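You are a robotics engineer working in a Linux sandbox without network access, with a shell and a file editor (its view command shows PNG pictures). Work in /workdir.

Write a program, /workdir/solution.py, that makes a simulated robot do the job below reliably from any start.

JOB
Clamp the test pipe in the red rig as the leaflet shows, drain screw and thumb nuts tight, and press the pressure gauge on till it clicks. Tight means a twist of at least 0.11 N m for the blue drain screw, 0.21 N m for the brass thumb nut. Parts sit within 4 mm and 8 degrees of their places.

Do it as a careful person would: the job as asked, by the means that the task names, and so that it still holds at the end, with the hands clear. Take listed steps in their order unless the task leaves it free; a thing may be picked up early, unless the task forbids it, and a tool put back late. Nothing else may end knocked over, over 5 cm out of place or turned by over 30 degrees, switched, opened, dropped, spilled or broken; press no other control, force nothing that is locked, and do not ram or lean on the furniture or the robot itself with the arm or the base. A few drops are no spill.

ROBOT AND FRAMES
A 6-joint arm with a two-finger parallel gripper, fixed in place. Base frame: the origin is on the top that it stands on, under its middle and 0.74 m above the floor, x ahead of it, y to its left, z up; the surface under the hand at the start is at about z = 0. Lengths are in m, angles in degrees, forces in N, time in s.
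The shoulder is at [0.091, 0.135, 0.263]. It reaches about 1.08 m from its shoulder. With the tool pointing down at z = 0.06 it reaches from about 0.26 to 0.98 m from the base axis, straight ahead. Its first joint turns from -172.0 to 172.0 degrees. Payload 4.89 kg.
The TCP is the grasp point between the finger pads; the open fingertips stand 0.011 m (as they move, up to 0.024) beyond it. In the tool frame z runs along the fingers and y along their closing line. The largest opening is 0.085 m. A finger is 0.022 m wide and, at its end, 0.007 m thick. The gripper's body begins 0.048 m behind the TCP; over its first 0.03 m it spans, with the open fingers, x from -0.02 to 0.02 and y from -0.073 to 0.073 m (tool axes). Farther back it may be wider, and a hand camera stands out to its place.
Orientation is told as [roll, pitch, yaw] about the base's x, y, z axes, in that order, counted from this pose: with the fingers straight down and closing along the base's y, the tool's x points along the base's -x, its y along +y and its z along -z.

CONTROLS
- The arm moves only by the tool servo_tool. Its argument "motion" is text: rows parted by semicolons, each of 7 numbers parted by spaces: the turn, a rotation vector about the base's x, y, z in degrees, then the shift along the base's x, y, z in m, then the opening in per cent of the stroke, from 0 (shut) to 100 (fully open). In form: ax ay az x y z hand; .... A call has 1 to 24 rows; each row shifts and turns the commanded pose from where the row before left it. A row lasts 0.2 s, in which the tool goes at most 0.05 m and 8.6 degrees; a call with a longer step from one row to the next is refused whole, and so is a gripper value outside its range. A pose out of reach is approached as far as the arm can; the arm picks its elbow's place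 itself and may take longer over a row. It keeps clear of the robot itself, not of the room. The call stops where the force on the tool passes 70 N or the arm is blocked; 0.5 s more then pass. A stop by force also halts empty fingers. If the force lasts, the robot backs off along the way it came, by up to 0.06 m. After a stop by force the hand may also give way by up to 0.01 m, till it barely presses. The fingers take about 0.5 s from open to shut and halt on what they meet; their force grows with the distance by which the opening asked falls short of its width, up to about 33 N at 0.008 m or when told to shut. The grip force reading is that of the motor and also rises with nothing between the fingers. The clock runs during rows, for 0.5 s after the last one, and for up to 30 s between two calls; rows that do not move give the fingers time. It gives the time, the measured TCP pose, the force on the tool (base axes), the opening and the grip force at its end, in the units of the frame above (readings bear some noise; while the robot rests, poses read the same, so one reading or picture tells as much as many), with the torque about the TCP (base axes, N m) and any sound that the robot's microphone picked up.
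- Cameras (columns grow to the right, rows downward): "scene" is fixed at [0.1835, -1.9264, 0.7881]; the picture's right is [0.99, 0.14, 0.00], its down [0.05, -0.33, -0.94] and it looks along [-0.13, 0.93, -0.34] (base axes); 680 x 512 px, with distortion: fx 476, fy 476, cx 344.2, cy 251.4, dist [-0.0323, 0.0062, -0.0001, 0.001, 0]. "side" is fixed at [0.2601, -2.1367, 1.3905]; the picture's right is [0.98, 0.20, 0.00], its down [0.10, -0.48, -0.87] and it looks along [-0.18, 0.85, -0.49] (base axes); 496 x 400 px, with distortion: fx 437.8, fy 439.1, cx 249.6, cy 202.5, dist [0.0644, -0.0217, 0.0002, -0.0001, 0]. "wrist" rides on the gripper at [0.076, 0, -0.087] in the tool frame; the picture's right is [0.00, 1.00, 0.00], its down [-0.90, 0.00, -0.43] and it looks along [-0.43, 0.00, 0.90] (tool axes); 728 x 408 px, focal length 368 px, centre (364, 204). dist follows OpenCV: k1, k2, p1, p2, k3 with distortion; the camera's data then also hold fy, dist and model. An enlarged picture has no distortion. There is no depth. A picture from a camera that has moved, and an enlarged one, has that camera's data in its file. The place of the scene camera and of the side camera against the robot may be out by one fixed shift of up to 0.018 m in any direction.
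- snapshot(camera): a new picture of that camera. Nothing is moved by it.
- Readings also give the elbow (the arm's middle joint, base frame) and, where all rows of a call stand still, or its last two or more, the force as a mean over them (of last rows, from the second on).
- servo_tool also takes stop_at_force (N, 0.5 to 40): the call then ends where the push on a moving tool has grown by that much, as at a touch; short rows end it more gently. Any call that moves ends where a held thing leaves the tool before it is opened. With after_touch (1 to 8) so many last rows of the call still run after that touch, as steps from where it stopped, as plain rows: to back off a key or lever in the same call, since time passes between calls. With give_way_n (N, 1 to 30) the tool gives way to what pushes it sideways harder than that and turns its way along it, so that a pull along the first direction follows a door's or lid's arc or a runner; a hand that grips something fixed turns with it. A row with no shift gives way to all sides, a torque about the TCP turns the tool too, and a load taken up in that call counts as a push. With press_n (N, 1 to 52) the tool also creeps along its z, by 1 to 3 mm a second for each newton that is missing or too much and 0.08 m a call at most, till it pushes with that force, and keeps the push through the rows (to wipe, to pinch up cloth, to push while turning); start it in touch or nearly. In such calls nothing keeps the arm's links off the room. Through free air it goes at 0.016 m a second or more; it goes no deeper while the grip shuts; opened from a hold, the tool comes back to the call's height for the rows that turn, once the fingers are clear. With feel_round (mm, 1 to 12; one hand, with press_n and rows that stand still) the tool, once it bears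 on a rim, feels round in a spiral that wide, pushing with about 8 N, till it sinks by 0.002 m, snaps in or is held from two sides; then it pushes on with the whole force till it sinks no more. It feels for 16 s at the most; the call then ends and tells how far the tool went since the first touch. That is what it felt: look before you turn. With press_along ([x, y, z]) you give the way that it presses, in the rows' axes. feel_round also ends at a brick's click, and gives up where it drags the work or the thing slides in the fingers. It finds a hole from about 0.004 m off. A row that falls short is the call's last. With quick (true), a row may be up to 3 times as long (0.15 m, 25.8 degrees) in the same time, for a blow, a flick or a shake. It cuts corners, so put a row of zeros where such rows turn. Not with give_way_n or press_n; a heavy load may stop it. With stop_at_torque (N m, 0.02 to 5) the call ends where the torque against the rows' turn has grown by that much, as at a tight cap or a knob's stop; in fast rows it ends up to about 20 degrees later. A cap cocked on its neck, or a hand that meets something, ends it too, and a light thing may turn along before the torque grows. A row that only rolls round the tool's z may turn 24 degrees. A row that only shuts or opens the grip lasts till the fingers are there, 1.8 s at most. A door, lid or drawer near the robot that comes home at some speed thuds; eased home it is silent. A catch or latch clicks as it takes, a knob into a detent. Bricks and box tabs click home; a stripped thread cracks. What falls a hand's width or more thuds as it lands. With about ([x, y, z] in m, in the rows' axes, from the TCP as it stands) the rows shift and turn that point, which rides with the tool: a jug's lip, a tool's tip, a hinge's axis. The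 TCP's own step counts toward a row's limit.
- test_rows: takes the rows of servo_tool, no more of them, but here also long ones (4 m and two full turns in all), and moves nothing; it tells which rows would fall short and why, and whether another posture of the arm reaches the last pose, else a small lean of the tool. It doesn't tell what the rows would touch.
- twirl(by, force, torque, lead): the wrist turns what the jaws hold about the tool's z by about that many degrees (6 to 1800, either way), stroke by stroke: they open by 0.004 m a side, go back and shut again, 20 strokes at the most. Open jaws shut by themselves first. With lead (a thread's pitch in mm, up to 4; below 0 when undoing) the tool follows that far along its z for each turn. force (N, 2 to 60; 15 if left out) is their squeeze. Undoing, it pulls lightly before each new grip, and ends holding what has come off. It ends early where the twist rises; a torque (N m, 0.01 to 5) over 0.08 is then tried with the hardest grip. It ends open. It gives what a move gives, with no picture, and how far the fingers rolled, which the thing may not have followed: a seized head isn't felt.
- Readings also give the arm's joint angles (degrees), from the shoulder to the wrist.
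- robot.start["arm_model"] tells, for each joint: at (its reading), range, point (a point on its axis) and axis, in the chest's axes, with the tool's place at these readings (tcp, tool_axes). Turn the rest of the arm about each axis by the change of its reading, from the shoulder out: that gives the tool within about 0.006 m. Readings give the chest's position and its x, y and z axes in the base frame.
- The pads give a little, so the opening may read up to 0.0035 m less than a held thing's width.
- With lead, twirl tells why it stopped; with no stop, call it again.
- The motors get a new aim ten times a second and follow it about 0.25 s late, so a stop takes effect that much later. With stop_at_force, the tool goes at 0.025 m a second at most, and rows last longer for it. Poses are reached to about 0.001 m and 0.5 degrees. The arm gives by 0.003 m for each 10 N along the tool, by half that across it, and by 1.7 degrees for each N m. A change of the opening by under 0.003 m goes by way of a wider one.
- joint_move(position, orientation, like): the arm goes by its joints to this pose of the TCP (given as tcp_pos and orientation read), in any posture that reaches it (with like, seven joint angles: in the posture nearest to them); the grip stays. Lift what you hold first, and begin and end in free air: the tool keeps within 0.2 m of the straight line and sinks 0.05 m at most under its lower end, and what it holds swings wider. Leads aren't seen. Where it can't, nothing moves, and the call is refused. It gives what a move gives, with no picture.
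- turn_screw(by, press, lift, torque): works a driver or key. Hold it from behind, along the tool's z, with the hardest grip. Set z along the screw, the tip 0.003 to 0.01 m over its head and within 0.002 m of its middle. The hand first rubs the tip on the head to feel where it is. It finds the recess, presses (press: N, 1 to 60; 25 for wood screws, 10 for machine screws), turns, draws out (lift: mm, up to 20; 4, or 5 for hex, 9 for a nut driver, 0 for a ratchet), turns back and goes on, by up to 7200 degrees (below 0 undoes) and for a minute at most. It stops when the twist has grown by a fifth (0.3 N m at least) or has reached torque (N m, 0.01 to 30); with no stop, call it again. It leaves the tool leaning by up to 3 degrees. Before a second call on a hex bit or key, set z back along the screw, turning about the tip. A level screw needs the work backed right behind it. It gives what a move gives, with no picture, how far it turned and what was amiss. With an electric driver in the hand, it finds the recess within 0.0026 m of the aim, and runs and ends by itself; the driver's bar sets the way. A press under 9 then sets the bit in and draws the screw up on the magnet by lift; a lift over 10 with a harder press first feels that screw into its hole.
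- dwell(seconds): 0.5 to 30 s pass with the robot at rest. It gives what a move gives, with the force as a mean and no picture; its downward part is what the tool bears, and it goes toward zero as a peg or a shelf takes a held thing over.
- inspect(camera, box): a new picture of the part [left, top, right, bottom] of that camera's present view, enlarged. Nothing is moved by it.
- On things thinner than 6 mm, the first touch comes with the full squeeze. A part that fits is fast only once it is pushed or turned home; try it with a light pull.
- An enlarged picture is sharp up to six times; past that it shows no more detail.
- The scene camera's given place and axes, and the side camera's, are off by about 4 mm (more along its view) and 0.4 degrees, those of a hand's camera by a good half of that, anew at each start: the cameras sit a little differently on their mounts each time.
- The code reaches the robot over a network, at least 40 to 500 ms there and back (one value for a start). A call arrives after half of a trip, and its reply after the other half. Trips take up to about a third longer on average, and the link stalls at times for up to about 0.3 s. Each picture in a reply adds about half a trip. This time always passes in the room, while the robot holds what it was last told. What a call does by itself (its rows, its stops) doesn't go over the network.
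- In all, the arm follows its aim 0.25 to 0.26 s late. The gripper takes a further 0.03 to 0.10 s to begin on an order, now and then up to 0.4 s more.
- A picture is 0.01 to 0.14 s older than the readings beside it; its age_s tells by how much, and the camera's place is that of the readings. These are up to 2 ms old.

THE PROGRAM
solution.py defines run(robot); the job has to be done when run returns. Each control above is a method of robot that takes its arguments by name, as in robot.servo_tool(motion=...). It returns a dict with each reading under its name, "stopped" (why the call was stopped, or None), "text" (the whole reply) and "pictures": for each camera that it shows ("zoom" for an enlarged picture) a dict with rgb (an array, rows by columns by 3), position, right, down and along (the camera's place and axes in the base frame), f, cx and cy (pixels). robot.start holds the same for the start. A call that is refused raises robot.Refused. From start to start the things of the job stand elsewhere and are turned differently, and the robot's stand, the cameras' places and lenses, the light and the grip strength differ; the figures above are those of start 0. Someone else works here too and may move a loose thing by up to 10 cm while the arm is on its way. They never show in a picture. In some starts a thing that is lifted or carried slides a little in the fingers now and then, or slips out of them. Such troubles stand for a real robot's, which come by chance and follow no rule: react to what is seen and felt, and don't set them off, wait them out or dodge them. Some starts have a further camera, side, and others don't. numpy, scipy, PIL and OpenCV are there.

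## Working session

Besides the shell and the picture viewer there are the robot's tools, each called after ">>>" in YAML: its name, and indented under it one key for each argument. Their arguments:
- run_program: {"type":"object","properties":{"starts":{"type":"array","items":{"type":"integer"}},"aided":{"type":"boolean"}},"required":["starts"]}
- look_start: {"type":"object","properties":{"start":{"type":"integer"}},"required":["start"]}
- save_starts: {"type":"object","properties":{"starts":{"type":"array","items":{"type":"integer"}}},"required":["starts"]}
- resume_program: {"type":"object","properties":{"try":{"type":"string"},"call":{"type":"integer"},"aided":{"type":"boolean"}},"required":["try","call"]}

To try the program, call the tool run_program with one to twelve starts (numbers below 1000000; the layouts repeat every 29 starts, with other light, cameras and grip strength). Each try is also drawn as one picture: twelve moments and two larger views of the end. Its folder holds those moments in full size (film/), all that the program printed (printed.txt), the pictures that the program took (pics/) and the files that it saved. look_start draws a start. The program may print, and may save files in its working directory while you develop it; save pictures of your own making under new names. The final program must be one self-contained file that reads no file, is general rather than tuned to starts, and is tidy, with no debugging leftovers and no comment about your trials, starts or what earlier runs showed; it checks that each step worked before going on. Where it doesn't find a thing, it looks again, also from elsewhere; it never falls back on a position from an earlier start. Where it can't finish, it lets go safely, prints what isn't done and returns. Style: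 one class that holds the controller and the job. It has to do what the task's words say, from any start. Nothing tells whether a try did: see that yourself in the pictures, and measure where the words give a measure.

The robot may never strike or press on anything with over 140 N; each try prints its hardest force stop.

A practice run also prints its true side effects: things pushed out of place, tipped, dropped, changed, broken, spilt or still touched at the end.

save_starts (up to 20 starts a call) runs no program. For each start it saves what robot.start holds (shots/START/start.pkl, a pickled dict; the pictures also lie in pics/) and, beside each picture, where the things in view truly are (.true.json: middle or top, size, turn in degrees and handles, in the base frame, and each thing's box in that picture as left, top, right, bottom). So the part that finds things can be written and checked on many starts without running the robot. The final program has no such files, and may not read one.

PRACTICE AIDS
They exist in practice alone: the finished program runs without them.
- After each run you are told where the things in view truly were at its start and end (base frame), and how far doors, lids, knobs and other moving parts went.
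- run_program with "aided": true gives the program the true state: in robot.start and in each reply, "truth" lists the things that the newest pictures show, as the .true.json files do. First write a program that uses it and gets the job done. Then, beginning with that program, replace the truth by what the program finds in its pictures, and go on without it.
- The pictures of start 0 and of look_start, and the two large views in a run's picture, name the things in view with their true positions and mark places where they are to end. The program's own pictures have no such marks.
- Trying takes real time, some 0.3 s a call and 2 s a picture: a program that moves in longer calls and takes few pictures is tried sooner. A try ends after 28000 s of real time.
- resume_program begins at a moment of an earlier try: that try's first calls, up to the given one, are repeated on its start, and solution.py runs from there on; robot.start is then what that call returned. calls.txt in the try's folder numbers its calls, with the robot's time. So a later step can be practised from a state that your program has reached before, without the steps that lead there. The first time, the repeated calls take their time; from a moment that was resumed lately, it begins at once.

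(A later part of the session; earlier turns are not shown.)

```bash
cd /workdir; ls; ls src runs | tail -40; wc -l src/*; cat /tmp/ed.py; cat /tmp/v.py; cat /tmp/c.py
```

```text
__pycache__
data
dev
pics
runs
shots
solution.py
src
src_020
src_028
src_032
src_034
start0
view
030_start25
030_start9
031_start1
031_start12
031_start17
031_start19
031_start25
031_start9
032_start100
032_start101
032_start102
032_start103
032_start104
032_start105
032_start106
032_start107
032_start108
032_start109
033_start103
033_start108
033_start109
034_start103
034_start108
034_start109
034_start110
034_start111
034_start112
034_start113
034_start114
034_start115
034_start116

src:
a_geometry.py
b_models.py
c_robot.py
d_vision.py
e_search.py
f_job.py
z_dev.py
  144 src/a_geometry.py
   79 src/b_models.py
  194 src/c_robot.py
  205 src/d_vision.py
  191 src/e_search.py
  782 src/f_job.py
  115 src/z_dev.py
 1710 total
def sub(f,a,b):
    s=open(f).read(); assert s.count(a)==1,(f,a,s.count(a)); open(f,'w').write(s.replace(a,b))
def cut(f,a,b,new):
    s=open(f).read(); assert s.count(a)==1,(f,a,s.count(a)); i=s.index(a); j=s.index(b,i); open(f,'w').write(s[:i]+new+s[j:])
J='/workdir/src/f_job.py'
import sys; sys.path.insert(0,'/workdir/dev')
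from lib import *
def sheet(items,name,cols=3):
    ims=[]
    for im in items: ims.append(im)
    while len(ims)%cols: ims.append(np.zeros_like(ims[0]))
    cv2.imwrite('/workdir/view/'+name,np.vstack([np.hstack(ims[i:i+cols]) for i in range(0,len(ims),cols)])[:,:,::-1])
def rec_part(run,ids):
    D=pickle.load(open(f'/workdir/runs/{run}/rec.pkl','rb'))
    for i in ids:
        r=D['rec'][i]; r['pic']['rgb']=cv2.imdecode(r['pic']['rgb'],1); r['view']=make_view(r['pic'],r['tool'],r['w'],D['mount'])
    D['things']=[(MODELS[k],p) for k,p in D['fixed']]
    return D
exec(open('/tmp/v.py').read())
import json
D=rec_part('033_start103',[]); ims=[]
bar=frame((0.899,0.006,0),turn(Z,165))
def pic(n):
    j=json.load(open(f'/workdir/runs/032_start103/pics/{n:03d}_wrist.json')); j['rgb']=cv2.imread(f'/workdir/runs/032_start103/pics/{n:03d}_wrist.png')[:,:,::-1].copy()
    A=np.array([j[k] for k in('right','down','along')]).T; Rt=A@np.array([[0,1,0],[-0.9018,0,-0.4321],[-0.4321,0,0.9018]]); 
    tool=frame(np.array(j['position'])-Rt@CAMERA,Rotation.from_matrix(Rt).as_matrix()); return j,make_view(j,tool,0.085,D['mount'])
for n in (230,233,240,243,249,256,631):
    j,v=pic(n); p=fit_lying(v,'bar',bar); L=outlines(v,PARTS['bar'],p)
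    sk=project(v,carry(p,PARTS['bar'].skin))
    print(n,p[:3,3],'share %.2f like %.2f sup %.2f tint %.2f'%(L.share,likeness(v,'bar',p),support(v,PARTS['bar'],p),tint(v,'bar',p,np.zeros((1,3)))[0]),np.median(lookup(v.image,sk),axis=0),[(f.pose[:3,3],round(f.score,2)) for f in find_in(v,'bar',0,0,D['things'][:2])])
    if n in (213,221,227,230,233,236): ims.append(cv2.resize(j['rgb'],None,fx=0.8,fy=0.8))
sheet(ims,'s.png')
for n in (230,240):
    j,v=pic(n); p=fit_lying(v,'bar',bar); sk=project(v,carry(p,PARTS['bar'].skin))
    r,g,b=np.moveaxis(v.image,2,0); green=(g>1.08*r)&(g>1.04*b)&(g>35); light=np.median(v.image[green],axis=0); print('light',light)
    c=lookup(v.image,sk); print(c.astype(int)[:8].tolist()); c=c*TABLE_GREEN/light+1; print(np.c_[c[:,0]/c[:,1],c[:,2]/c[:,1],c[:,1]][:8].round(2).tolist())
```

```bash
cd /workdir; cat src/f_job.py
```

```text
# ---------------------------------------------------------------- the job

STILL = np.zeros(6)
EASE_IN = dict(press_n=6, give_way_n=2, press_along=[0, 0, -1])
PLAY, PATIENCE = 0.014, 3000
TROUBLES = (RuntimeError, ValueError, cv2.error)


class LeakTestJob:
    """Drives the arm through the leaflet. A step that goes amiss raises RuntimeError."""

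    def __init__(self, robot):
        self.robot = robot
        self.opening, self.mount = STROKE, np.eye(4)
        self.rig, self.held, self.astray, self.latched = None, None, None, False
        self.fixed, self.loose, self.letdowns, self.lost_at = [], [], [], {}
        self.bare = np.zeros(MAP.shape[:2], bool)
        self.heights = {}
        self.read(robot.start)
        self.aim = self.tool

    # ------------------------------------------------------------ moving

    def read(self, reply):
        self.reply, self.width = reply, reply["grip_width"]
        self.tool = frame(reply["tcp_pos"],
                          Rotation.from_euler("xyz", reply["orientation"], degrees=True).as_matrix() @ DOWN)
        heard = " ".join(re.findall(r"heard: (.*)", reply["text"]))
        for sound in re.findall(r"snap|click|pop", heard):
            self.latched = sound != "pop"

    def motion(self, rows):
        """Rows as text; those of six numbers keep the present opening."""
        rows = [[*r[:6], min(100, (r[6] if len(r) > 6 else self.opening) / STROKE * 100)] for r in rows]
        return ";".join(" ".join(f"{value:.6f}" for value in r) for r in rows)

    def send(self, rows, **options):
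        """Run the rows and tell whether they came to their end."""
        try:
            self.read(self.robot.servo_tool(motion=self.motion(rows), **options))
        except self.robot.Refused as refusal:
            raise RuntimeError(f"a move was refused: {refusal}") from refusal
        done = not self.reply["stopped"] and "out of reach" not in self.reply["text"]
        self.track(rows, done and not {"press_n", "give_way_n"} & options.keys())
        if self.held and self.width < self.held.hold.width - 0.006:
            self.astray, self.held = self.held, None
            self.lost_at[self.astray.kind] = (self.tool @ np.linalg.inv(self.astray.hold.pose))[:3, 3]
            raise RuntimeError(f"the {self.astray.kind} has left the fingers")
        return done

    def track(self, rows, as_told):
        """Keep count of the commanded pose. The arm settles on that only by and by, so after
        rows that ran as told, the measured pose corrects the count but a little."""
        aim = reduce(after, rows, self.aim)
        share = 0.25 * (np.linalg.norm(aim[:3, 3] - self.aim[:3, 3]) > 0.005) if as_told else 1
        self.aim = after(aim, share * row(aim, self.tool))

    def follow(self, poses, **options):
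        for first in range(0, len(poses), 24):
            path = [self.aim, *poses[first:first + 24]]
            if not self.send([row(a, b) for a, b in zip(path, path[1:])], **options):
                return False
        return True

    def path(self, *goals, stride=0.042):
        return [pose for a, b in zip((self.aim, *goals), goals) for pose in between(a, b, stride)]

    def move(self, *goals, stride=0.042, **options):
        return self.follow(self.path(*goals, stride=stride), **options)

    def rise(self, height, **options):
        return self.move(shifted(self.aim, Z * height), **options)

    def set_fingers(self, opening):
        self.opening = opening
        self.send([STILL])

    def shortfalls(self, *goals):
        """Whether the arm would meet itself or a joint's end on the way through these poses,
        and whether it would do so in the last one."""
        poses = self.path(*goals)
        poses = [self.aim, *poses[::-int(np.ceil(len(poses) / 24))][::-1]]
        try:
            reply = self.robot.test_rows(motion=self.motion([row(a, b) for a, b in zip(poses, poses[1:])]))
        except self.robot.Refused:
            return True, False
        short = re.findall(r"\d+", "".join(re.findall(r"would fall short: ([^(]*)", reply["text"])))
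        return bool(short), str(len(poses) - 1) in short

    def travel(self, goal, *later):
        """Go up, across at the lowest height that has room, and down to the goal.

        Tells whether there is such a way, and one on to the later poses.
        """
        def climb(pose):
            count = 2 + int((height - pose[2, 3]) / 0.03)
            return [lifted(pose, z) for z in np.linspace(pose[2, 3], height, count)[1:]]

        for height in np.arange(max(self.tool[2, 3], goal[2, 3]), 0.5, 0.02):
            up, down = climb(self.aim), climb(goal)[::-1] + [goal]
            if all(map(self.can_pass, between(up[-1], down[0]))):
                on_the_way, at_the_end = self.shortfalls(*up, *down, *later)
                if at_the_end:
                    break
                if not on_the_way:
                    if not self.move(*up, up[-1], down[0], *down):
                        raise RuntimeError("the arm was stopped on its way")
                    return True
        return False

    # ------------------------------------------------------------ room for the arm

    def chart(self, target=None):
        """Map all but the target. Where no picture has shown bare table, a holder may stand."""
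        things = [(ROBOT_FOOT, np.eye(4)), *self.fixed]
        things += [(PARTS[part.kind], part.pose) for part in self.loose if part is not target]
        known = heights_of(things)
        unknown = ~self.bare & (known == 0)
        if target:
            own = heights_of([(PARTS[target.kind], target.pose)])
            unknown &= cv2.dilate(own, disc(0.002)) == 0
        unknown = cv2.morphologyEx(unknown.astype(np.uint8), cv2.MORPH_OPEN, disc(0.004))
        crowded = np.maximum(known, unknown * np.float32(CLUTTER))
        self.heights = {margin: cv2.dilate(crowded, disc(margin)) for margin in (0.002, 0.005, 0.01, 0.02)}
        self.heights[0] = cv2.dilate(known, disc(0.002))

    def headroom(self, points, margin):
        return (points[:, 2] - lookup(self.heights[margin], cells(points))).min()

    def room(self):
        """For each cell of the map, how far it is from the nearest thing."""
        return CELL * cv2.distanceTransform((self.heights[0.002] == 0).astype(np.uint8), cv2.DIST_L2, 3)

    def arm_fits(self, tool):
        arm = arm_points(tool)
        return arm is not None and self.headroom(arm, 0.02) > 0.005

    def can_pass(self, tool):
        """Whether the arm, with what it holds, clears all that is known and any loose part."""
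        points = hand_points(round(max(self.width, self.opening), 3))
        if self.held:
            points = np.vstack([points, carry(np.linalg.inv(self.held.hold.pose),
                                              PARTS[self.held.kind].edges[:, :3])])
        points = carry(tool, points)
        return (self.arm_fits(tool) and points[:, 2].min() > TALLEST_LOOSE
                and self.headroom(points, 0.02) > 0.015)

    def crowding(self, tool, width, play=PLAY):
        """The cost of gripping or letting go in that pose; infinite where it can't be done."""
        points = carry(tool, np.vstack([hand_points(width), hand_points(min(width + play, STROKE))]))
        if self.headroom(points, 0) <= 0 or not (self.arm_fits(tool) and self.arm_fits(shifted(tool, 0.1 * Z))):
            return np.inf
        for margin, cost in ((0.02, 0), (0.01, 0.3), (0.005, 1), (0.002, 3)):
            if self.headroom(points, margin) > 0:
                return cost
        return 12 + 2 * (points[:, 2] < lookup(self.heights[0.002], cells(points))).sum() ** 0.5

    def best_seat(self, seats, hold, roll):
        """Of these poses for a part held so, the roomiest and handiest, or None.

        It is handy where the last joint is near that roll, a leaning tool points away from the
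        robot, and a lying part's top points towards it.
        """
        def cost(seat):
            tool, out = seat @ hold.pose, unit((seat[:3, 3] - HUB) * (1, 1, 0))
            return (self.crowding(tool, hold.width) + abs(roll_of(tool) - roll) / 100
                    + 3 * out @ (seat[:3, 2] - tool[:3, 2]))

        best = min(seats, key=cost)
        return best if cost(best) < np.inf else None

    # ------------------------------------------------------------ looking

    def look(self):
        picture = self.robot.snapshot(camera="wrist")["pictures"]["wrist"]
        return make_view(picture, self.tool, self.width, self.mount)

    def note_bare_table(self, views):
        for view in views:
            near = np.linalg.norm(MAP - view.pose[:3, 3], axis=2) < 0.65
            self.bare[near] |= shows_table([view], MAP[near])

    def look_at(self, spot, ways, distance):
        """A view of the spot along the first of these directions that the arm allows, or None."""
        self.opening = STROKE
        self.chart()
        for way in ways:
            poses = [camera_at(spot - distance * way, way, yaw) for yaw in range(5, 360, 15)]
            poses = [pose for pose in poses if self.can_pass(pose)]
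            if poses and self.travel(min(poses, key=lambda pose: abs(roll_of(pose)))):
                view = self.look()
                self.note_bare_table([view])
                return view
        return None

    def look_over(self, spots, distance, slant=0):
        """Views of these spots from above, at that slant or as near to it as may be."""
        views = []
        for spot in spots:
            out = unit((spot - HUB) * (1, 1, 0))
            ways = [unit(np.tan(np.radians(slant + more)) * out - Z) for more in (0, 15, -15, 30, -30, 45)]
            views.append(self.look_at(spot, ways, distance))
        return [view for view in views if view]

    def locate_rig(self):
        """A view of the rig from above, and the rig's pose in it."""
        guesses = [plate[:3, 3] for picture in self.robot.start["pictures"].values()
                   for plate in red_plates(make_view(picture))]
        guesses += [turn(Z, yaw) @ X * 0.6 for yaw in (-35, 0, 35, -70, 70, -105, 105)]
        for _ in range(14):
            spot = guesses.pop(0) * (1, 1, 0)
            pose = camera_at(spot + 0.48 * Z, -Z, np.degrees(np.arctan2(*(HUB - spot)[1::-1])))
            if arm_points(pose) is not None and self.move(pose):
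                view = self.look()
                rig = find_rig(view)
                if rig is not None:
                    return view, frame((*rig[:2, 3], 0), turn(Z, heading(rig)))
                guesses[:0] = [plate[:3, 3] for plate in red_plates(view) if gap(plate, frame(spot)) > 0.05]
            if not guesses:
                break
        raise RuntimeError("the red rig is not to be found")

    def survey(self):
        """Find the rig, learn from it how the camera sits, then find the leaflet and the parts."""
        self.rise(max(0.0, 0.37 - self.tool[2, 3]))
        view, rig = self.locate_rig()
        views = [view]
        for roll in (-135, -45, 45, 135):
            self.move(tool_at(carry(rig, (0, -0.02, 0.25)), -Z, roll))
            views.append(self.look())
        self.rig = fit(views, RIG, rig, (0.02, 0.02, 0.0001, 0.01, 0.01, 5),
                       (0.008, 0.006, 0.004, 0.003, 0.002, 0.0015, 0.001, 0.001), mount=self.mount)
        if np.median([support(view, RIG, self.rig) for view in views]) < 0.6:
            raise RuntimeError("the rig's edges don't agree between the pictures")
        self.note_bare_table(views)
        self.fixed = [(RIG, self.rig), (LEAFLET, find_leaflet(views, self.rig))]
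        views += self.look_over(carry(self.rig, [(x, y, 0) for x, y in
                                                 ((-0.28, 0.1), (-0.28, -0.1), (0.28, -0.1), (0.28, 0.1))]), 0.46)
        self.fixed[1] = (LEAFLET, find_leaflet(views, self.rig))
        for kind in PARTS:
            self.remember(views, kind, fallen=False)
        for tall in ("pipe", "gauge"):
            self.find(tall)

    def at_work_place(self, spots):
        """Which spots belong to this job: round the rig, before the leaflet and the robot."""
        x, y, _ = carry(np.linalg.inv(self.rig), spots).T
        return (abs(x) < 0.58) & (abs(y + 0.03) < 0.38) & (spots[..., 0] > 0) & (np.linalg.norm(spots, axis=-1) > 0.2)

    def on_table(self, pose):
        """Whether a pose lies well inside the bounds of the table, as far as that has been seen."""
        top = cv2.morphologyEx(self.bare.astype(np.uint8), cv2.MORPH_OPEN, disc(0.02))
        return cv2.pointPolygonTest(cv2.convexHull(cv2.findNonZero(top)), cells(pose[:3, 3]), True) * CELL > 0.008

    def remember(self, views, kind, fallen):
        """Note the parts of that kind that the views show, unless they have twice come to nothing."""
        parts = [part for part in parts_in(views, kind, self.fixed, fallen)
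                 if self.at_work_place(part.pose[:3, 3]) and self.on_table(part.pose)
                 and sum(old.kind == kind and same_place(kind, old.pose, part.pose) for old in self.letdowns) < 2]
        for part in parts[:sum(step.kind == kind for step in STEPS)]:
            self.loose = [old for old in self.loose if old.kind != kind or not same_place(kind, old.pose, part.pose)]
            self.loose.append(part)

    def expect(self, part, pose):
        """Note where a part was let go."""
        part.pose, part.poses, part.views, part.score, part.searched = pose, [pose], [], 1, False
        self.loose.append(part)

    def forget(self, part):
        self.loose = [other for other in self.loose if other is not part]

    def look_again(self, part, spot, views=()):
        """Give up what is known of a part and look for it round that spot."""
        self.forget(part)
        if not part.searched or part.kind not in self.lost_at:
            self.lost_at[part.kind] = spot
        self.look_round(part.kind, spot, views)

    def look_round(self, kind, spot, views=()):
        """Look for parts of that kind, however they lie, from two sides of a spot."""
        spots = [spot * (1, 1, 0)]
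        views = [*views, *self.look_over(spots, 0.33, -12), *self.look_over(spots, 0.33, 20)]
        self.remember(views, kind, fallen=True)

    def find(self, kind):
        """The likeliest known part of that kind; if none is known, the table is searched."""
        near = self.lost_at.get(kind, self.rig[:3, 3])
        spots = carry(self.rig, [(x, y, 0) for x in (-0.5, -0.25, 0, 0.25, 0.5) for y in (-0.3, -0.1, 0.12)])
        spots = sorted(spots[self.at_work_place(spots)], key=lambda spot: np.linalg.norm(spot - near))
        for spot in [near, *spots, near, None]:
            known = [part for part in self.loose if part.kind == kind]
            if known:
                return max(known, key=lambda part: part.score)
            if spot is not None:
                self.look_round(kind, spot)
        self.letdowns = []
        raise RuntimeError(f"no {kind} is to be found within reach")
< truncated lines 300-471 >
...eak
        else:
            raise RuntimeError(f"there is no room to put the {part.kind} down")
        self.measure_hold()
        goal = seat @ part.hold.pose
        if not self.move(shifted(goal, 0.012 * Z), stride=0.005, stop_at_force=5):
            self.bare &= np.linalg.norm(MAP - seat[:3, 3], axis=2) > 0.06
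            self.rise(0.07)
            raise RuntimeError(f"something lies where the {part.kind} was to stand")
        self.move(shifted(goal, -0.006 * Z), stride=0.002, stop_at_force=3)
        self.let_go()
        if angle(seat[:3, 2], Z) < 1:
            self.expect(part, seat)
        else:
            self.lost_at[part.kind] = seat[:3, 3]
            self.look_round(part.kind, seat[:3, 3])

    def fetch(self, kind, seats, roll):
        """Take a part of that kind in a grip that can bring it to one of these seats."""
        failed = []
        for _ in range(14):
            part = self.find(kind)
            if kind == "gauge" and upright(part.pose) and not part.faced:
                self.face_gauge(part)
            hold = self.approach(part, seats, roll, failed)
            if hold and not self.confirm(part):
                continue
            hold = hold and len(failed) < 4 and self.approach(part, seats, roll, failed)
            if not hold and not part.searched:
                self.look_again(part, part.pose[:3, 3])
            elif not hold:
                failed = []
                if not self.drag_out(part):
                    self.forget(part)
                    self.letdowns += [part, part]
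            elif not (self.grip(part, hold) and self.lift()):
                failed.append(part.pose @ hold.pose)
            elif hold.seat is None:
                self.set_aside()
            else:
                return
        raise RuntimeError(f"the {kind} could not be gripped")

    # ------------------------------------------------------------ fitting a part

    def underside(self):
        """The height of the held part."""
        return (self.tool @ np.linalg.inv(self.held.hold.pose))[2, 3]

    def feed(self, step):
        """Line the held part up over its seat, let it slide in and tell whether it is down."""
        def at(height):
            return shifted(hold.seat @ hold.pose, Z * (height - hold.seat[2, 3]))

        def down():
            return self.latched or self.underside() < step.stop + 0.0025

        hold, push = self.held.hold, 4 if step.kind == "washer" else 8
        if gap(self.tool, at(0)) < 0.01 and self.underside() < step.entry:
            return down()
        self.latched = False
        if not self.travel(at(step.entry + 0.022)):
            raise RuntimeError(f"there is no way to bring the {step.kind} to the rig")
        self.measure_hold()
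        self.move(at(step.entry + 0.018), at(step.stop - 0.003), stride=0.003, stop_at_force=push)
        if not down():
            self.send([STILL] * 12, **EASE_IN)
        if not down() and step.kind != "screw" and self.underside() > step.entry - 0.003:
            self.send([STILL] * 12, press_n=8, feel_round=3, press_along=[0, 0, -1])
        if not down() and self.underside() < step.entry - 0.003:
            self.rise(step.stop - 0.003 - self.underside(), stride=0.003, stop_at_force=push)
            if not down():
                self.send([STILL] * 18, **EASE_IN)
        return down() or self.underside() < step.stop + SLIDES_DOWN.get(step.kind, 0)

    def back_off(self, step, trouble):
        self.send([STILL] * 4, give_way_n=1)
        self.rise(step.entry + 0.022 - self.underside(), stride=0.01)
        self.held.hold.seat = None
        raise RuntimeError(f"the {step.kind} {trouble}")

    def press_on(self, step):
        """Press the gauge down till it clicks."""
        for force in (10, 15, 20, 28):
            if self.latched:
                return
            self.send([STILL] * 10, press_n=force, give_way_n=2, press_along=[0, 0, -1])
        if not self.latched:
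            self.back_off(step, "doesn't click on")

    def sight(self, kind, poses, play=1.0):
        """The part's pose, if a picture from here or from elsewhere shows it near one of these."""
        model, slack = PARTS[kind], play * np.array([0.001, 0.001, 0.001, 1, 1, 3])
        for side in (None, 0, 120, 240):
            ways = [unit(turn(Z, (side or 0) + swing) @ self.rig[:3, 1] - 2 * Z) for swing in (0, -30, 30)]
            view = self.look() if side is None else self.look_at(poses[0][:3, 3], ways, 0.24)
            fits = [fit([view], model, pose, slack, (0.003, 0.002, 0.001), self.fixed) for pose in poses if view]
            scores = [support(view, model, fitted, self.fixed) * (np.linalg.norm(row(pose, fitted)[3:]) < 0.0035 * play)
                      for pose, fitted in zip(poses, fits)]
            if max(scores, default=0) > 0.45:
                return fits[np.argmax(scores)]
        return None

    def regain(self, step):
        """A part that went astray over its seat may be in or on it: if so, grip it there and
        draw it out, unless it is fast."""
        part, seat = self.astray, self.astray and self.astray.hold.seat
        if seat is None or gap(seat, frame(self.lost_at[part.kind])) > 0.03:
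            return False
        self.set_fingers(min(part.hold.width + PLAY, STROKE))
        self.rise(max(0.0, step.entry + 0.05 - (self.tool @ np.linalg.inv(part.hold.pose))[2, 3]))
        self.set_fingers(STROKE)
        heights = np.arange(step.stop, step.entry + 0.002, 0.005)
        pose = self.sight(step.kind, [shifted(seat, Z * (z - seat[2, 3])) for z in heights], 2.5)
        if pose is None:
            return False
        part.pose, goal = pose, pose @ part.hold.pose
        if not (self.travel(over(goal), goal) and self.grip(part, part.hold)):
            return False
        self.rise(step.entry + 0.012 - self.underside(), stride=0.005, stop_at_force=10)
        return True

    def fit_part(self, step):
        """Bring a part to its place; a threaded one is started and turned part of the way."""
        place = carry(self.rig, step.place)
        if step.kind in RESTS_ON:
            place[:2] = next(pose for model, pose in self.fixed if model is PARTS[RESTS_ON[step.kind]])[:2, 3]
        self.chart()
        if self.held and self.held.hold.seat is None:
            self.set_aside()
        if not self.held and not self.regain(step):
            self.fetch(step.kind, [frame(place, self.rig[:3, :3] @ turn(Z, yaw)) for yaw in step.yaws],
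                       self.turning_range(step)[0] if step.kind in TWISTS else 0)
        self.chart()
        part, seat, self.astray = self.held, self.held.hold.seat, None
        down = self.feed(step)
        if step.kind in TWISTS:
            self.start_thread(step)
            self.run_down(step, FREE_TURNS * 360)
            self.let_go()
            self.fixed.append((PARTS[step.kind], shifted(seat, 0.004 * Z)))
            return
        if step.kind == "gauge":
            self.press_on(step)
        elif not down:
            self.back_off(step, "doesn't slide in")
        self.let_go()
        pose = self.sight(step.kind, [seat])
        if pose is None or (step.kind == "gauge" and not self.latched):
            self.astray, self.lost_at[step.kind] = part, seat[:3, 3]
            raise RuntimeError(f"the {step.kind} doesn't sit right")
        self.fixed.append((PARTS[step.kind], pose))

    # ------------------------------------------------------------ threads

    def turning_pose(self, step, roll):
        """The tool's pose over a threaded part that is home."""
        width, middle, depth, *_ = GRIPS[step.kind][0]
        return tool_at(carry(self.rig, step.place + Z * (middle - depth + fingertip(width))), -Z, roll)

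    def turning_range(self, step):
        """The longest range of rolls in which the hand can turn a threaded part."""
        def free(roll):
            return self.crowding(self.turning_pose(step, roll), GRIPS[step.kind][0][0]) <= 1

        rolls = max((list(run) for ok, run in groupby(range(-165, 166, 5), free) if ok), key=len, default=[0])
        if rolls[-1] - rolls[0] < 60:
            raise RuntimeError(f"the hand has no room to turn the {step.kind}")
        return rolls[0], rolls[-1]

    def roll_rows(self, degrees, pace, lead=0.0):
        """Rows that turn the tool clockwise about its own axis."""
        count, way = max(1, int(np.ceil(abs(degrees) / pace))), self.aim[:3, 2]
        return [np.concatenate([way * degrees, way * lead * degrees / 360]) / count] * count

    def regrip(self, step, roll, squeeze):
        """Open, roll back and grip a threaded part anew, centred on its axis."""
        width, goal = GRIPS[step.kind][0][0], self.turning_pose(step, roll)
        self.held = None
        self.set_fingers(width + 0.012)
        if angle(self.tool[:3, 2], -Z) > 3 or np.linalg.norm(goal[:3, 3] - self.tool[:3, 3]) > 0.012:
            near = self.turning_pose(step, np.clip(roll_of(self.tool), *self.turning_range(step)))
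            if not (self.travel(shifted(near, 0.025 * Z)) and self.move(near, stride=0.005, stop_at_force=8)):
                raise RuntimeError(f"the fingers don't get round the {step.kind}")
        back = roll - roll_of(self.aim)
        centring = row(self.aim @ frame(axes=turn(Z, back)), goal)
        rows = [[*r, self.opening] for r in [*self.roll_rows(back, 23), centring, STILL]]
        self.opening = width - squeeze
        self.send(rows + [STILL])
        if abs(self.width - width) > 0.004:
            self.let_go()
            raise RuntimeError(f"the {step.kind} is not between the fingers")

    def is_fast(self):
        """Whether the gripped part stands a light pull."""
        self.rise(0.0005)
        return not self.rise(0.006, stride=0.001, stop_at_force=5)

    def start_thread(self, step):
        """Turn the gripped part about its own axis, pressing lightly, till the thread holds it."""
        low, high = self.turning_range(step)
        axis, width = frame(carry(self.rig, step.place)), GRIPS[step.kind][0][0]
        for _ in range(4):
            poses = [axis @ frame(axes=turn(Z, -roll)) @ np.linalg.inv(axis) @ self.tool
                     for roll in np.arange(7, min(high - roll_of(self.tool), 168), 7)]
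            self.follow(list(takewhile(lambda pose: self.crowding(pose, width) <= 3, poses)),
                        press_n=4, press_along=[0, 0, -1])
            on_top = self.held and self.underside() > step.stop + 0.0025
            if self.is_fast():
                return
            if on_top:
                self.back_off(step, "doesn't enter its thread")
            self.rise(-0.009, stride=0.002, stop_at_force=4)
            self.regrip(step, low, 0.02)
        raise RuntimeError(f"the thread doesn't take the {step.kind}")

    def run_down(self, step, degrees):
        """Turn a part so far in a light grip; tell whether it met resistance on the way."""
        low, high = self.turning_range(step)
        count = int(np.ceil(degrees / (high - low)))
        for _ in range(count):
            self.regrip(step, low, 0.005)
            self.send(self.roll_rows(degrees / count, 23, PITCH), stop_at_torque=0.1)
            if "torque" in (self.reply["stopped"] or ""):
                return True
        return False

    def twist(self, step):
        """Turn a part on in a hard grip; the torque that it then stands, or 0 if it turns freely."""
        low, high = self.turning_range(step)
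        self.regrip(step, low, 0.02)
        stroke = self.roll_rows(min(high - low - 40, 96), 4, PITCH)
        if self.send(stroke, stop_at_torque=0.8 * TWISTS[step.kind]):
            return 0.0
        readings = [0.0]
        for _ in range(12):
            self.send(self.roll_rows(3, 1.5))
            readings.append(self.reply["wrist_torque"][2])
            if readings[-1] > TWISTS[step.kind]:
                self.read(self.robot.dwell(seconds=0.5))
                readings.append(self.reply["wrist_torque"][2])
            torque = np.mean(sorted(readings)[-2:])
            if torque > TWISTS[step.kind]:
                break
        return torque

    def tighten(self, steps):
        """Bring threaded parts home by turns, so that the bar stays level, and twist them tight."""
        kind = steps[0].kind
        self.fixed = [thing for thing in self.fixed if thing[0] is not PARTS[kind]]
        self.chart()
        snug = [False] * len(steps)
        for _ in range(8):
            snug = [done or self.run_down(step, 320) for step, done in zip(steps, snug)]
        torques = [0.0] * (len(steps) + 1)
        for step in steps * 10:
            torques = [*torques[1:], self.twist(step)]
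            if min(torques) > TWISTS[kind]:
                break
        if min(torques) < TIGHT[kind] + 0.015:
            raise RuntimeError(f"the {kind} doesn't get tight")
        self.let_go()
        seats = [frame(carry(self.rig, step.place)) for step in steps]
        if any(self.sight(kind, [seat]) is None for seat in seats):
            raise RuntimeError(f"the {kind} is not all the way down")
        self.fixed += [(PARTS[kind], seat) for seat in seats]
        print(f"{kind}: tight at", " and ".join(f"{torque:.2f}" for torque in torques[1:]), "N m")

    # ------------------------------------------------------------ the whole job

    def insist(self, action, *arguments, tries=8):
        """Do something anew when it goes amiss, so many times at most."""
        for tries_left in reversed(range(tries)):
            try:
                return action(*arguments)
            except TROUBLES as trouble:
                if not tries_left or self.reply["t"] > PATIENCE:
                    raise
                print(f"Trying again, as {trouble}.")

    def stand_down(self):
        """Put down what the hand still holds and lift the open hand clear."""
        try:
            if self.held:
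                self.set_aside()
        except RuntimeError:
            self.rise(-self.tool[2, 3], stride=0.005, stop_at_force=4)
        self.held = None
        self.set_fingers(min(self.width + PLAY, STROKE))
        self.move(lifted(self.tool, max(self.tool[2, 3], 0.33)))

    def run(self):
        todo = [list(steps) for _, steps in groupby(STEPS, lambda step: step.kind)]
        try:
            self.insist(self.survey, tries=2)
            while todo:
                for step in todo[0]:
                    self.insist(self.fit_part, step)
                if todo[0][0].kind in TWISTS:
                    self.insist(self.tighten, todo[0], tries=3)
                todo.pop(0)
            print("The pipe is clamped and the gauge is on.")
        except TROUBLES as trouble:
            print(f"Stopped, as {trouble}. Not done: {', '.join(steps[0].kind for steps in todo)}.")
        try:
            self.insist(self.stand_down, tries=2)
        except TROUBLES as trouble:
            print(f"The hand is not clear, as {trouble}.")


def run(robot):
    LeakTestJob(robot).run()
```

```bash
cd /workdir; sed -n 298,474p src/f_job.py
```

```text
        self.letdowns = []
        raise RuntimeError(f"no {kind} is to be found within reach")

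    def confirm(self, part):
        """Fit the part anew with a picture from close by; tell whether it is still there."""
        leaning = angle(self.tool[:3, 2], -Z) > 25
        view, *_ = self.look_over([part.pose[:3, 3]] * int(leaning), 0.25) or [self.look()]
        self.note_bare_table([view])
        best = max((weigh([*part.views, view], part.kind, pose, self.fixed) for pose in part.poses),
                   key=lambda find: find.score)
        pose = fit([view], PARTS[part.kind], best.pose, (0.01, 0.01, 0.0002, 0.1, 0.1, 10), (0.003, 0.002, 0.001))
        same_shape = part.searched and support(view, PARTS[part.kind], pose) > 0.9
        if not same_shape and likeness(view, part.kind, pose) < (0.3 if part.searched else 0.65):
            self.letdowns += [part] * part.searched
            self.look_again(part, part.pose[:3, 3], [view])
            return False
        part.pose, part.poses, part.views = pose, [pose], best.views
        return True

    def face_gauge(self, part):
        """Look at the gauge's flat faces and turn its pose so that the dial is at its front."""
        marks = {-1: 0.02, 1: 0.02}
        for side in marks:
            ways = [unit(turn(Z, swing) @ part.pose[:3, 1] * -side - Z * steep)
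                    for steep in (1, 1.5) for swing in (0, -25, 25, -45, 45)]
            view = self.look_at(carry(part.pose, DIAL * Z), ways, 0.26)
            if view:
                pose = fit_lying(view, "gauge", part.pose)
                if support(view, PARTS["gauge"], pose) > 0.4:
                    marks[side] = dial_marks(view, pose, side)
                    part.views = [*part.views, view]
        if marks[1] > marks[-1]:
            part.pose = part.pose @ frame(axes=turn(Z, 180))
        part.faced = abs(marks[1] - marks[-1]) > 0.01
        if part.faced:
            part.poses = [part.pose]

    # ------------------------------------------------------------ taking a part

    def rank_holds(self, part, failed):
        """The ways to grip the part that have room, the best first."""
        self.chart(part)
        options = list(holds(part.kind, part.pose))
        for hold in options:
            tool = part.pose @ hold.pose
            failures = sum(gap(old, tool) < 0.01 and np.linalg.norm(row(old, tool)[:3]) < 25 for old in failed)
            hold.cost += self.crowding(tool, hold.width) + 6 * failures + abs(roll_of(tool) - roll_of(self.tool)) / 400
            hold.seat, hold.may_fit = None, hold.may_fit and (part.kind != "gauge" or part.faced)
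        return sorted((hold for hold in options if hold.cost < np.inf), key=lambda hold: hold.cost)

    def choose_hold(self, options, seats, roll):
        """Of the good options, one in which the part can go straight to a seat; else the best."""
        for hold in options[:40]:
            if hold.may_fit and hold.cost < options[0].cost + 6:
                hold.seat = self.best_seat(seats, hold, roll)
                hold.may_fit = hold.seat is not None
                if hold.may_fit:
                    return hold
        return options[0]

    def approach(self, part, seats, roll, failed):
        """Bring the open hand over the best grip that the arm gets to: that grip, or None."""
        options, self.opening = self.rank_holds(part, failed), STROKE
        while options:
            hold = self.choose_hold(options, seats, roll)
            goal = part.pose @ hold.pose
            lined_up = gap(self.tool, goal) < 0.015 and np.linalg.norm(row(self.tool, goal)[:3]) < 25
            if (lined_up and not any(self.shortfalls(goal))) or self.travel(over(goal), goal):
                return hold
            options = [other for other in options if angle(other.pose[:3, 2], hold.pose[:3, 2]) > 6]
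        return None

    def drag_out(self, part):
        """Press the shut fingers on a part that can't be gripped and draw it towards free table."""
        self.chart(part)
        room, body = self.room(), carry(part.pose, PARTS[part.kind].edges[:, :3])
        tops = heights_of([(PARTS[part.kind], part.pose)])

        def worth(shift):
            rubs = [lookup(self.heights[0.002], cells(body + shift * share)) > body[:, 2] for share in (0.3, 0.6, 1)]
            return np.minimum(lookup(room, cells(body + shift)) / 0.04, 1).mean() - 3 * np.mean(rubs)

        spots = carry(part.pose, [(x, 0, GRIPS[part.kind][-1][1]) for x in PRESS_AT.get(part.kind, (0,))])
        spots[:, 2] = lookup(cv2.dilate(tops, disc(0.008)), cells(spots)) + fingertip(0)
        for shift in sorted((0.05 * turn(Z, yaw) @ X for yaw in ALL_ROUND), key=worth)[:-13:-1]:
            tools = [tool_at(spot + 0.08 * shift, -Z, roll) for spot in spots for roll in range(-150, 151, 15)]
            costs = [sum(self.crowding(shifted(tool, shift * share), 0, 0) for share in (0, 0.5, 1)) for tool in tools]
            tool = tools[np.argmin(costs)]
            if min(costs) < np.inf and self.travel(over(tool), tool, shifted(tool, shift)):
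                self.set_fingers(0)
                self.move(shifted(tool, -0.006 * Z), stride=0.005, stop_at_force=4)
                self.send([np.r_[0, 0, 0, shift / 12]] * 12, press_n=7, give_way_n=10)
                self.rise(0.09)
                self.look_again(part, tool[:3, 3] + shift)
                return True
        return False

    def grip(self, part, hold):
        """Come down round the part and grip it; tell whether that worked."""
        goal = part.pose @ hold.pose
        self.opening = min(hold.width + PLAY, STROKE)
        self.move(shifted(goal, Z * (self.tool[2, 3] - goal[2, 3])))
        touched = not self.move(goal, stride=0.005, stop_at_force=5)
        above = self.tool[2, 3] - goal[2, 3]
        if touched and above > 0.002:
            self.rise(0.09)
            return False
        if touched or above < -0.001:
            self.rise(max(-above, 0.002 * touched))
        self.set_fingers(0)
        if abs(self.width - hold.width) > 0.0023:
            self.set_fingers(min(hold.width + PLAY, STROKE))
            self.rise(0.09)
            return False
        miss = (goal[:3, 3] - self.tool[:3, 3]) @ self.tool[:3, :3]
        hold.pose = hold.pose @ frame(-miss * (1, 0, 1))
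        self.forget(part)
        self.held, part.hold = part, hold
        return True

    def lift(self):
        """Raise the gripped part gently; if something holds it back, it is left there."""
        if self.rise(0.012, stride=0.005, stop_at_force=15):
            return True
        self.loose.append(self.held)
        self.let_go()
        return False

    def let_go(self):
        self.held = None
        self.set_fingers(min(self.width + PLAY, STROKE))
        self.rise(0.07)
        self.set_fingers(STROKE)

    def measure_hold(self):
        """Fit the held part in the tool's axes: it may sit askew or have slid down."""
        view, model, hold = self.look(), PARTS[self.held.kind], self.held.hold
        view.pose, view.tool = np.linalg.inv(self.tool) @ view.pose, np.eye(4)
        view.screens = [(fingers(self.width), view.tool)]
        slack = (0.0012, 0.0003, 0.0012, 0.5, 5 if self.held.kind == "bar" else 1.5, 0.5)
        fits = []
        for slide in np.arange(0, max(0.011, 0.4 * model.corners[:, 2].max()), 0.0027):
            pose = shifted(np.linalg.inv(hold.pose), -slide * self.tool[2, :3])
            pose = fit([view], model, pose, slack, (0.003, 0.002, 0.001, 0.001))
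            fits.append((support(view, model, pose) - 0.07 * (slide > 0), pose))
        score, pose = max(fits, key=lambda entry: entry[0])
        if score > 0.45:
            hold.pose = np.linalg.inv(pose)

    def resting_places(self):
        """Poses for the held part on bare patches of the table, as upright as the hand can set it."""
        kind, hold = self.held.kind, self.held.hold
        spots = MAP[::10, ::10].reshape(-1, 3).astype(float)
        spots = spots[self.at_work_place(spots) & (spots[:, 0] > 0.25)]
        worth = (np.minimum(lookup(self.room(), cells(spots)), 0.1)
                 - 0.03 * np.linalg.norm(spots - self.tool[:3, 3], axis=1)
                 - np.maximum(abs(np.linalg.norm(spots - HUB * (1, 1, 0), axis=1) - 0.58) - 0.14, 0))
        hinge = unit(np.cross(hold.pose[:3, 2], -Z) + 1e-3 * hold.pose[:3, 1])
        for tilt in [*range(0, RIGHTS_ITSELF.get(kind, 0) + 1, 5), *FALLEN[kind]]:
            rest = resting(PARTS[kind], turn(hinge, tilt))
            dip = -carry(rest @ hold.pose, hand_points(hold.width))[:, 2].min()
            rest = shifted(rest, Z * max(dip + 0.001, 0))
            for spot in spots[np.argsort(-worth)[:24:3]] if dip < (0.007 if tilt else 0.002) else ():
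                seat = self.best_seat([frame(spot, turn(Z, yaw)) @ rest for yaw in ALL_ROUND], hold, 90)
                if seat is not None:
                    yield seat

    def set_aside(self):
        """Put the held part down where it can be gripped from above."""
        part = self.held
        self.chart()
        for seat in self.resting_places():
            if self.travel(shifted(seat @ part.hold.pose, Z * (TALLEST_LOOSE + 0.01)), seat @ part.hold.pose):
                break
        else:
            raise RuntimeError(f"there is no room to put the {part.kind} down")
        self.measure_hold()
```

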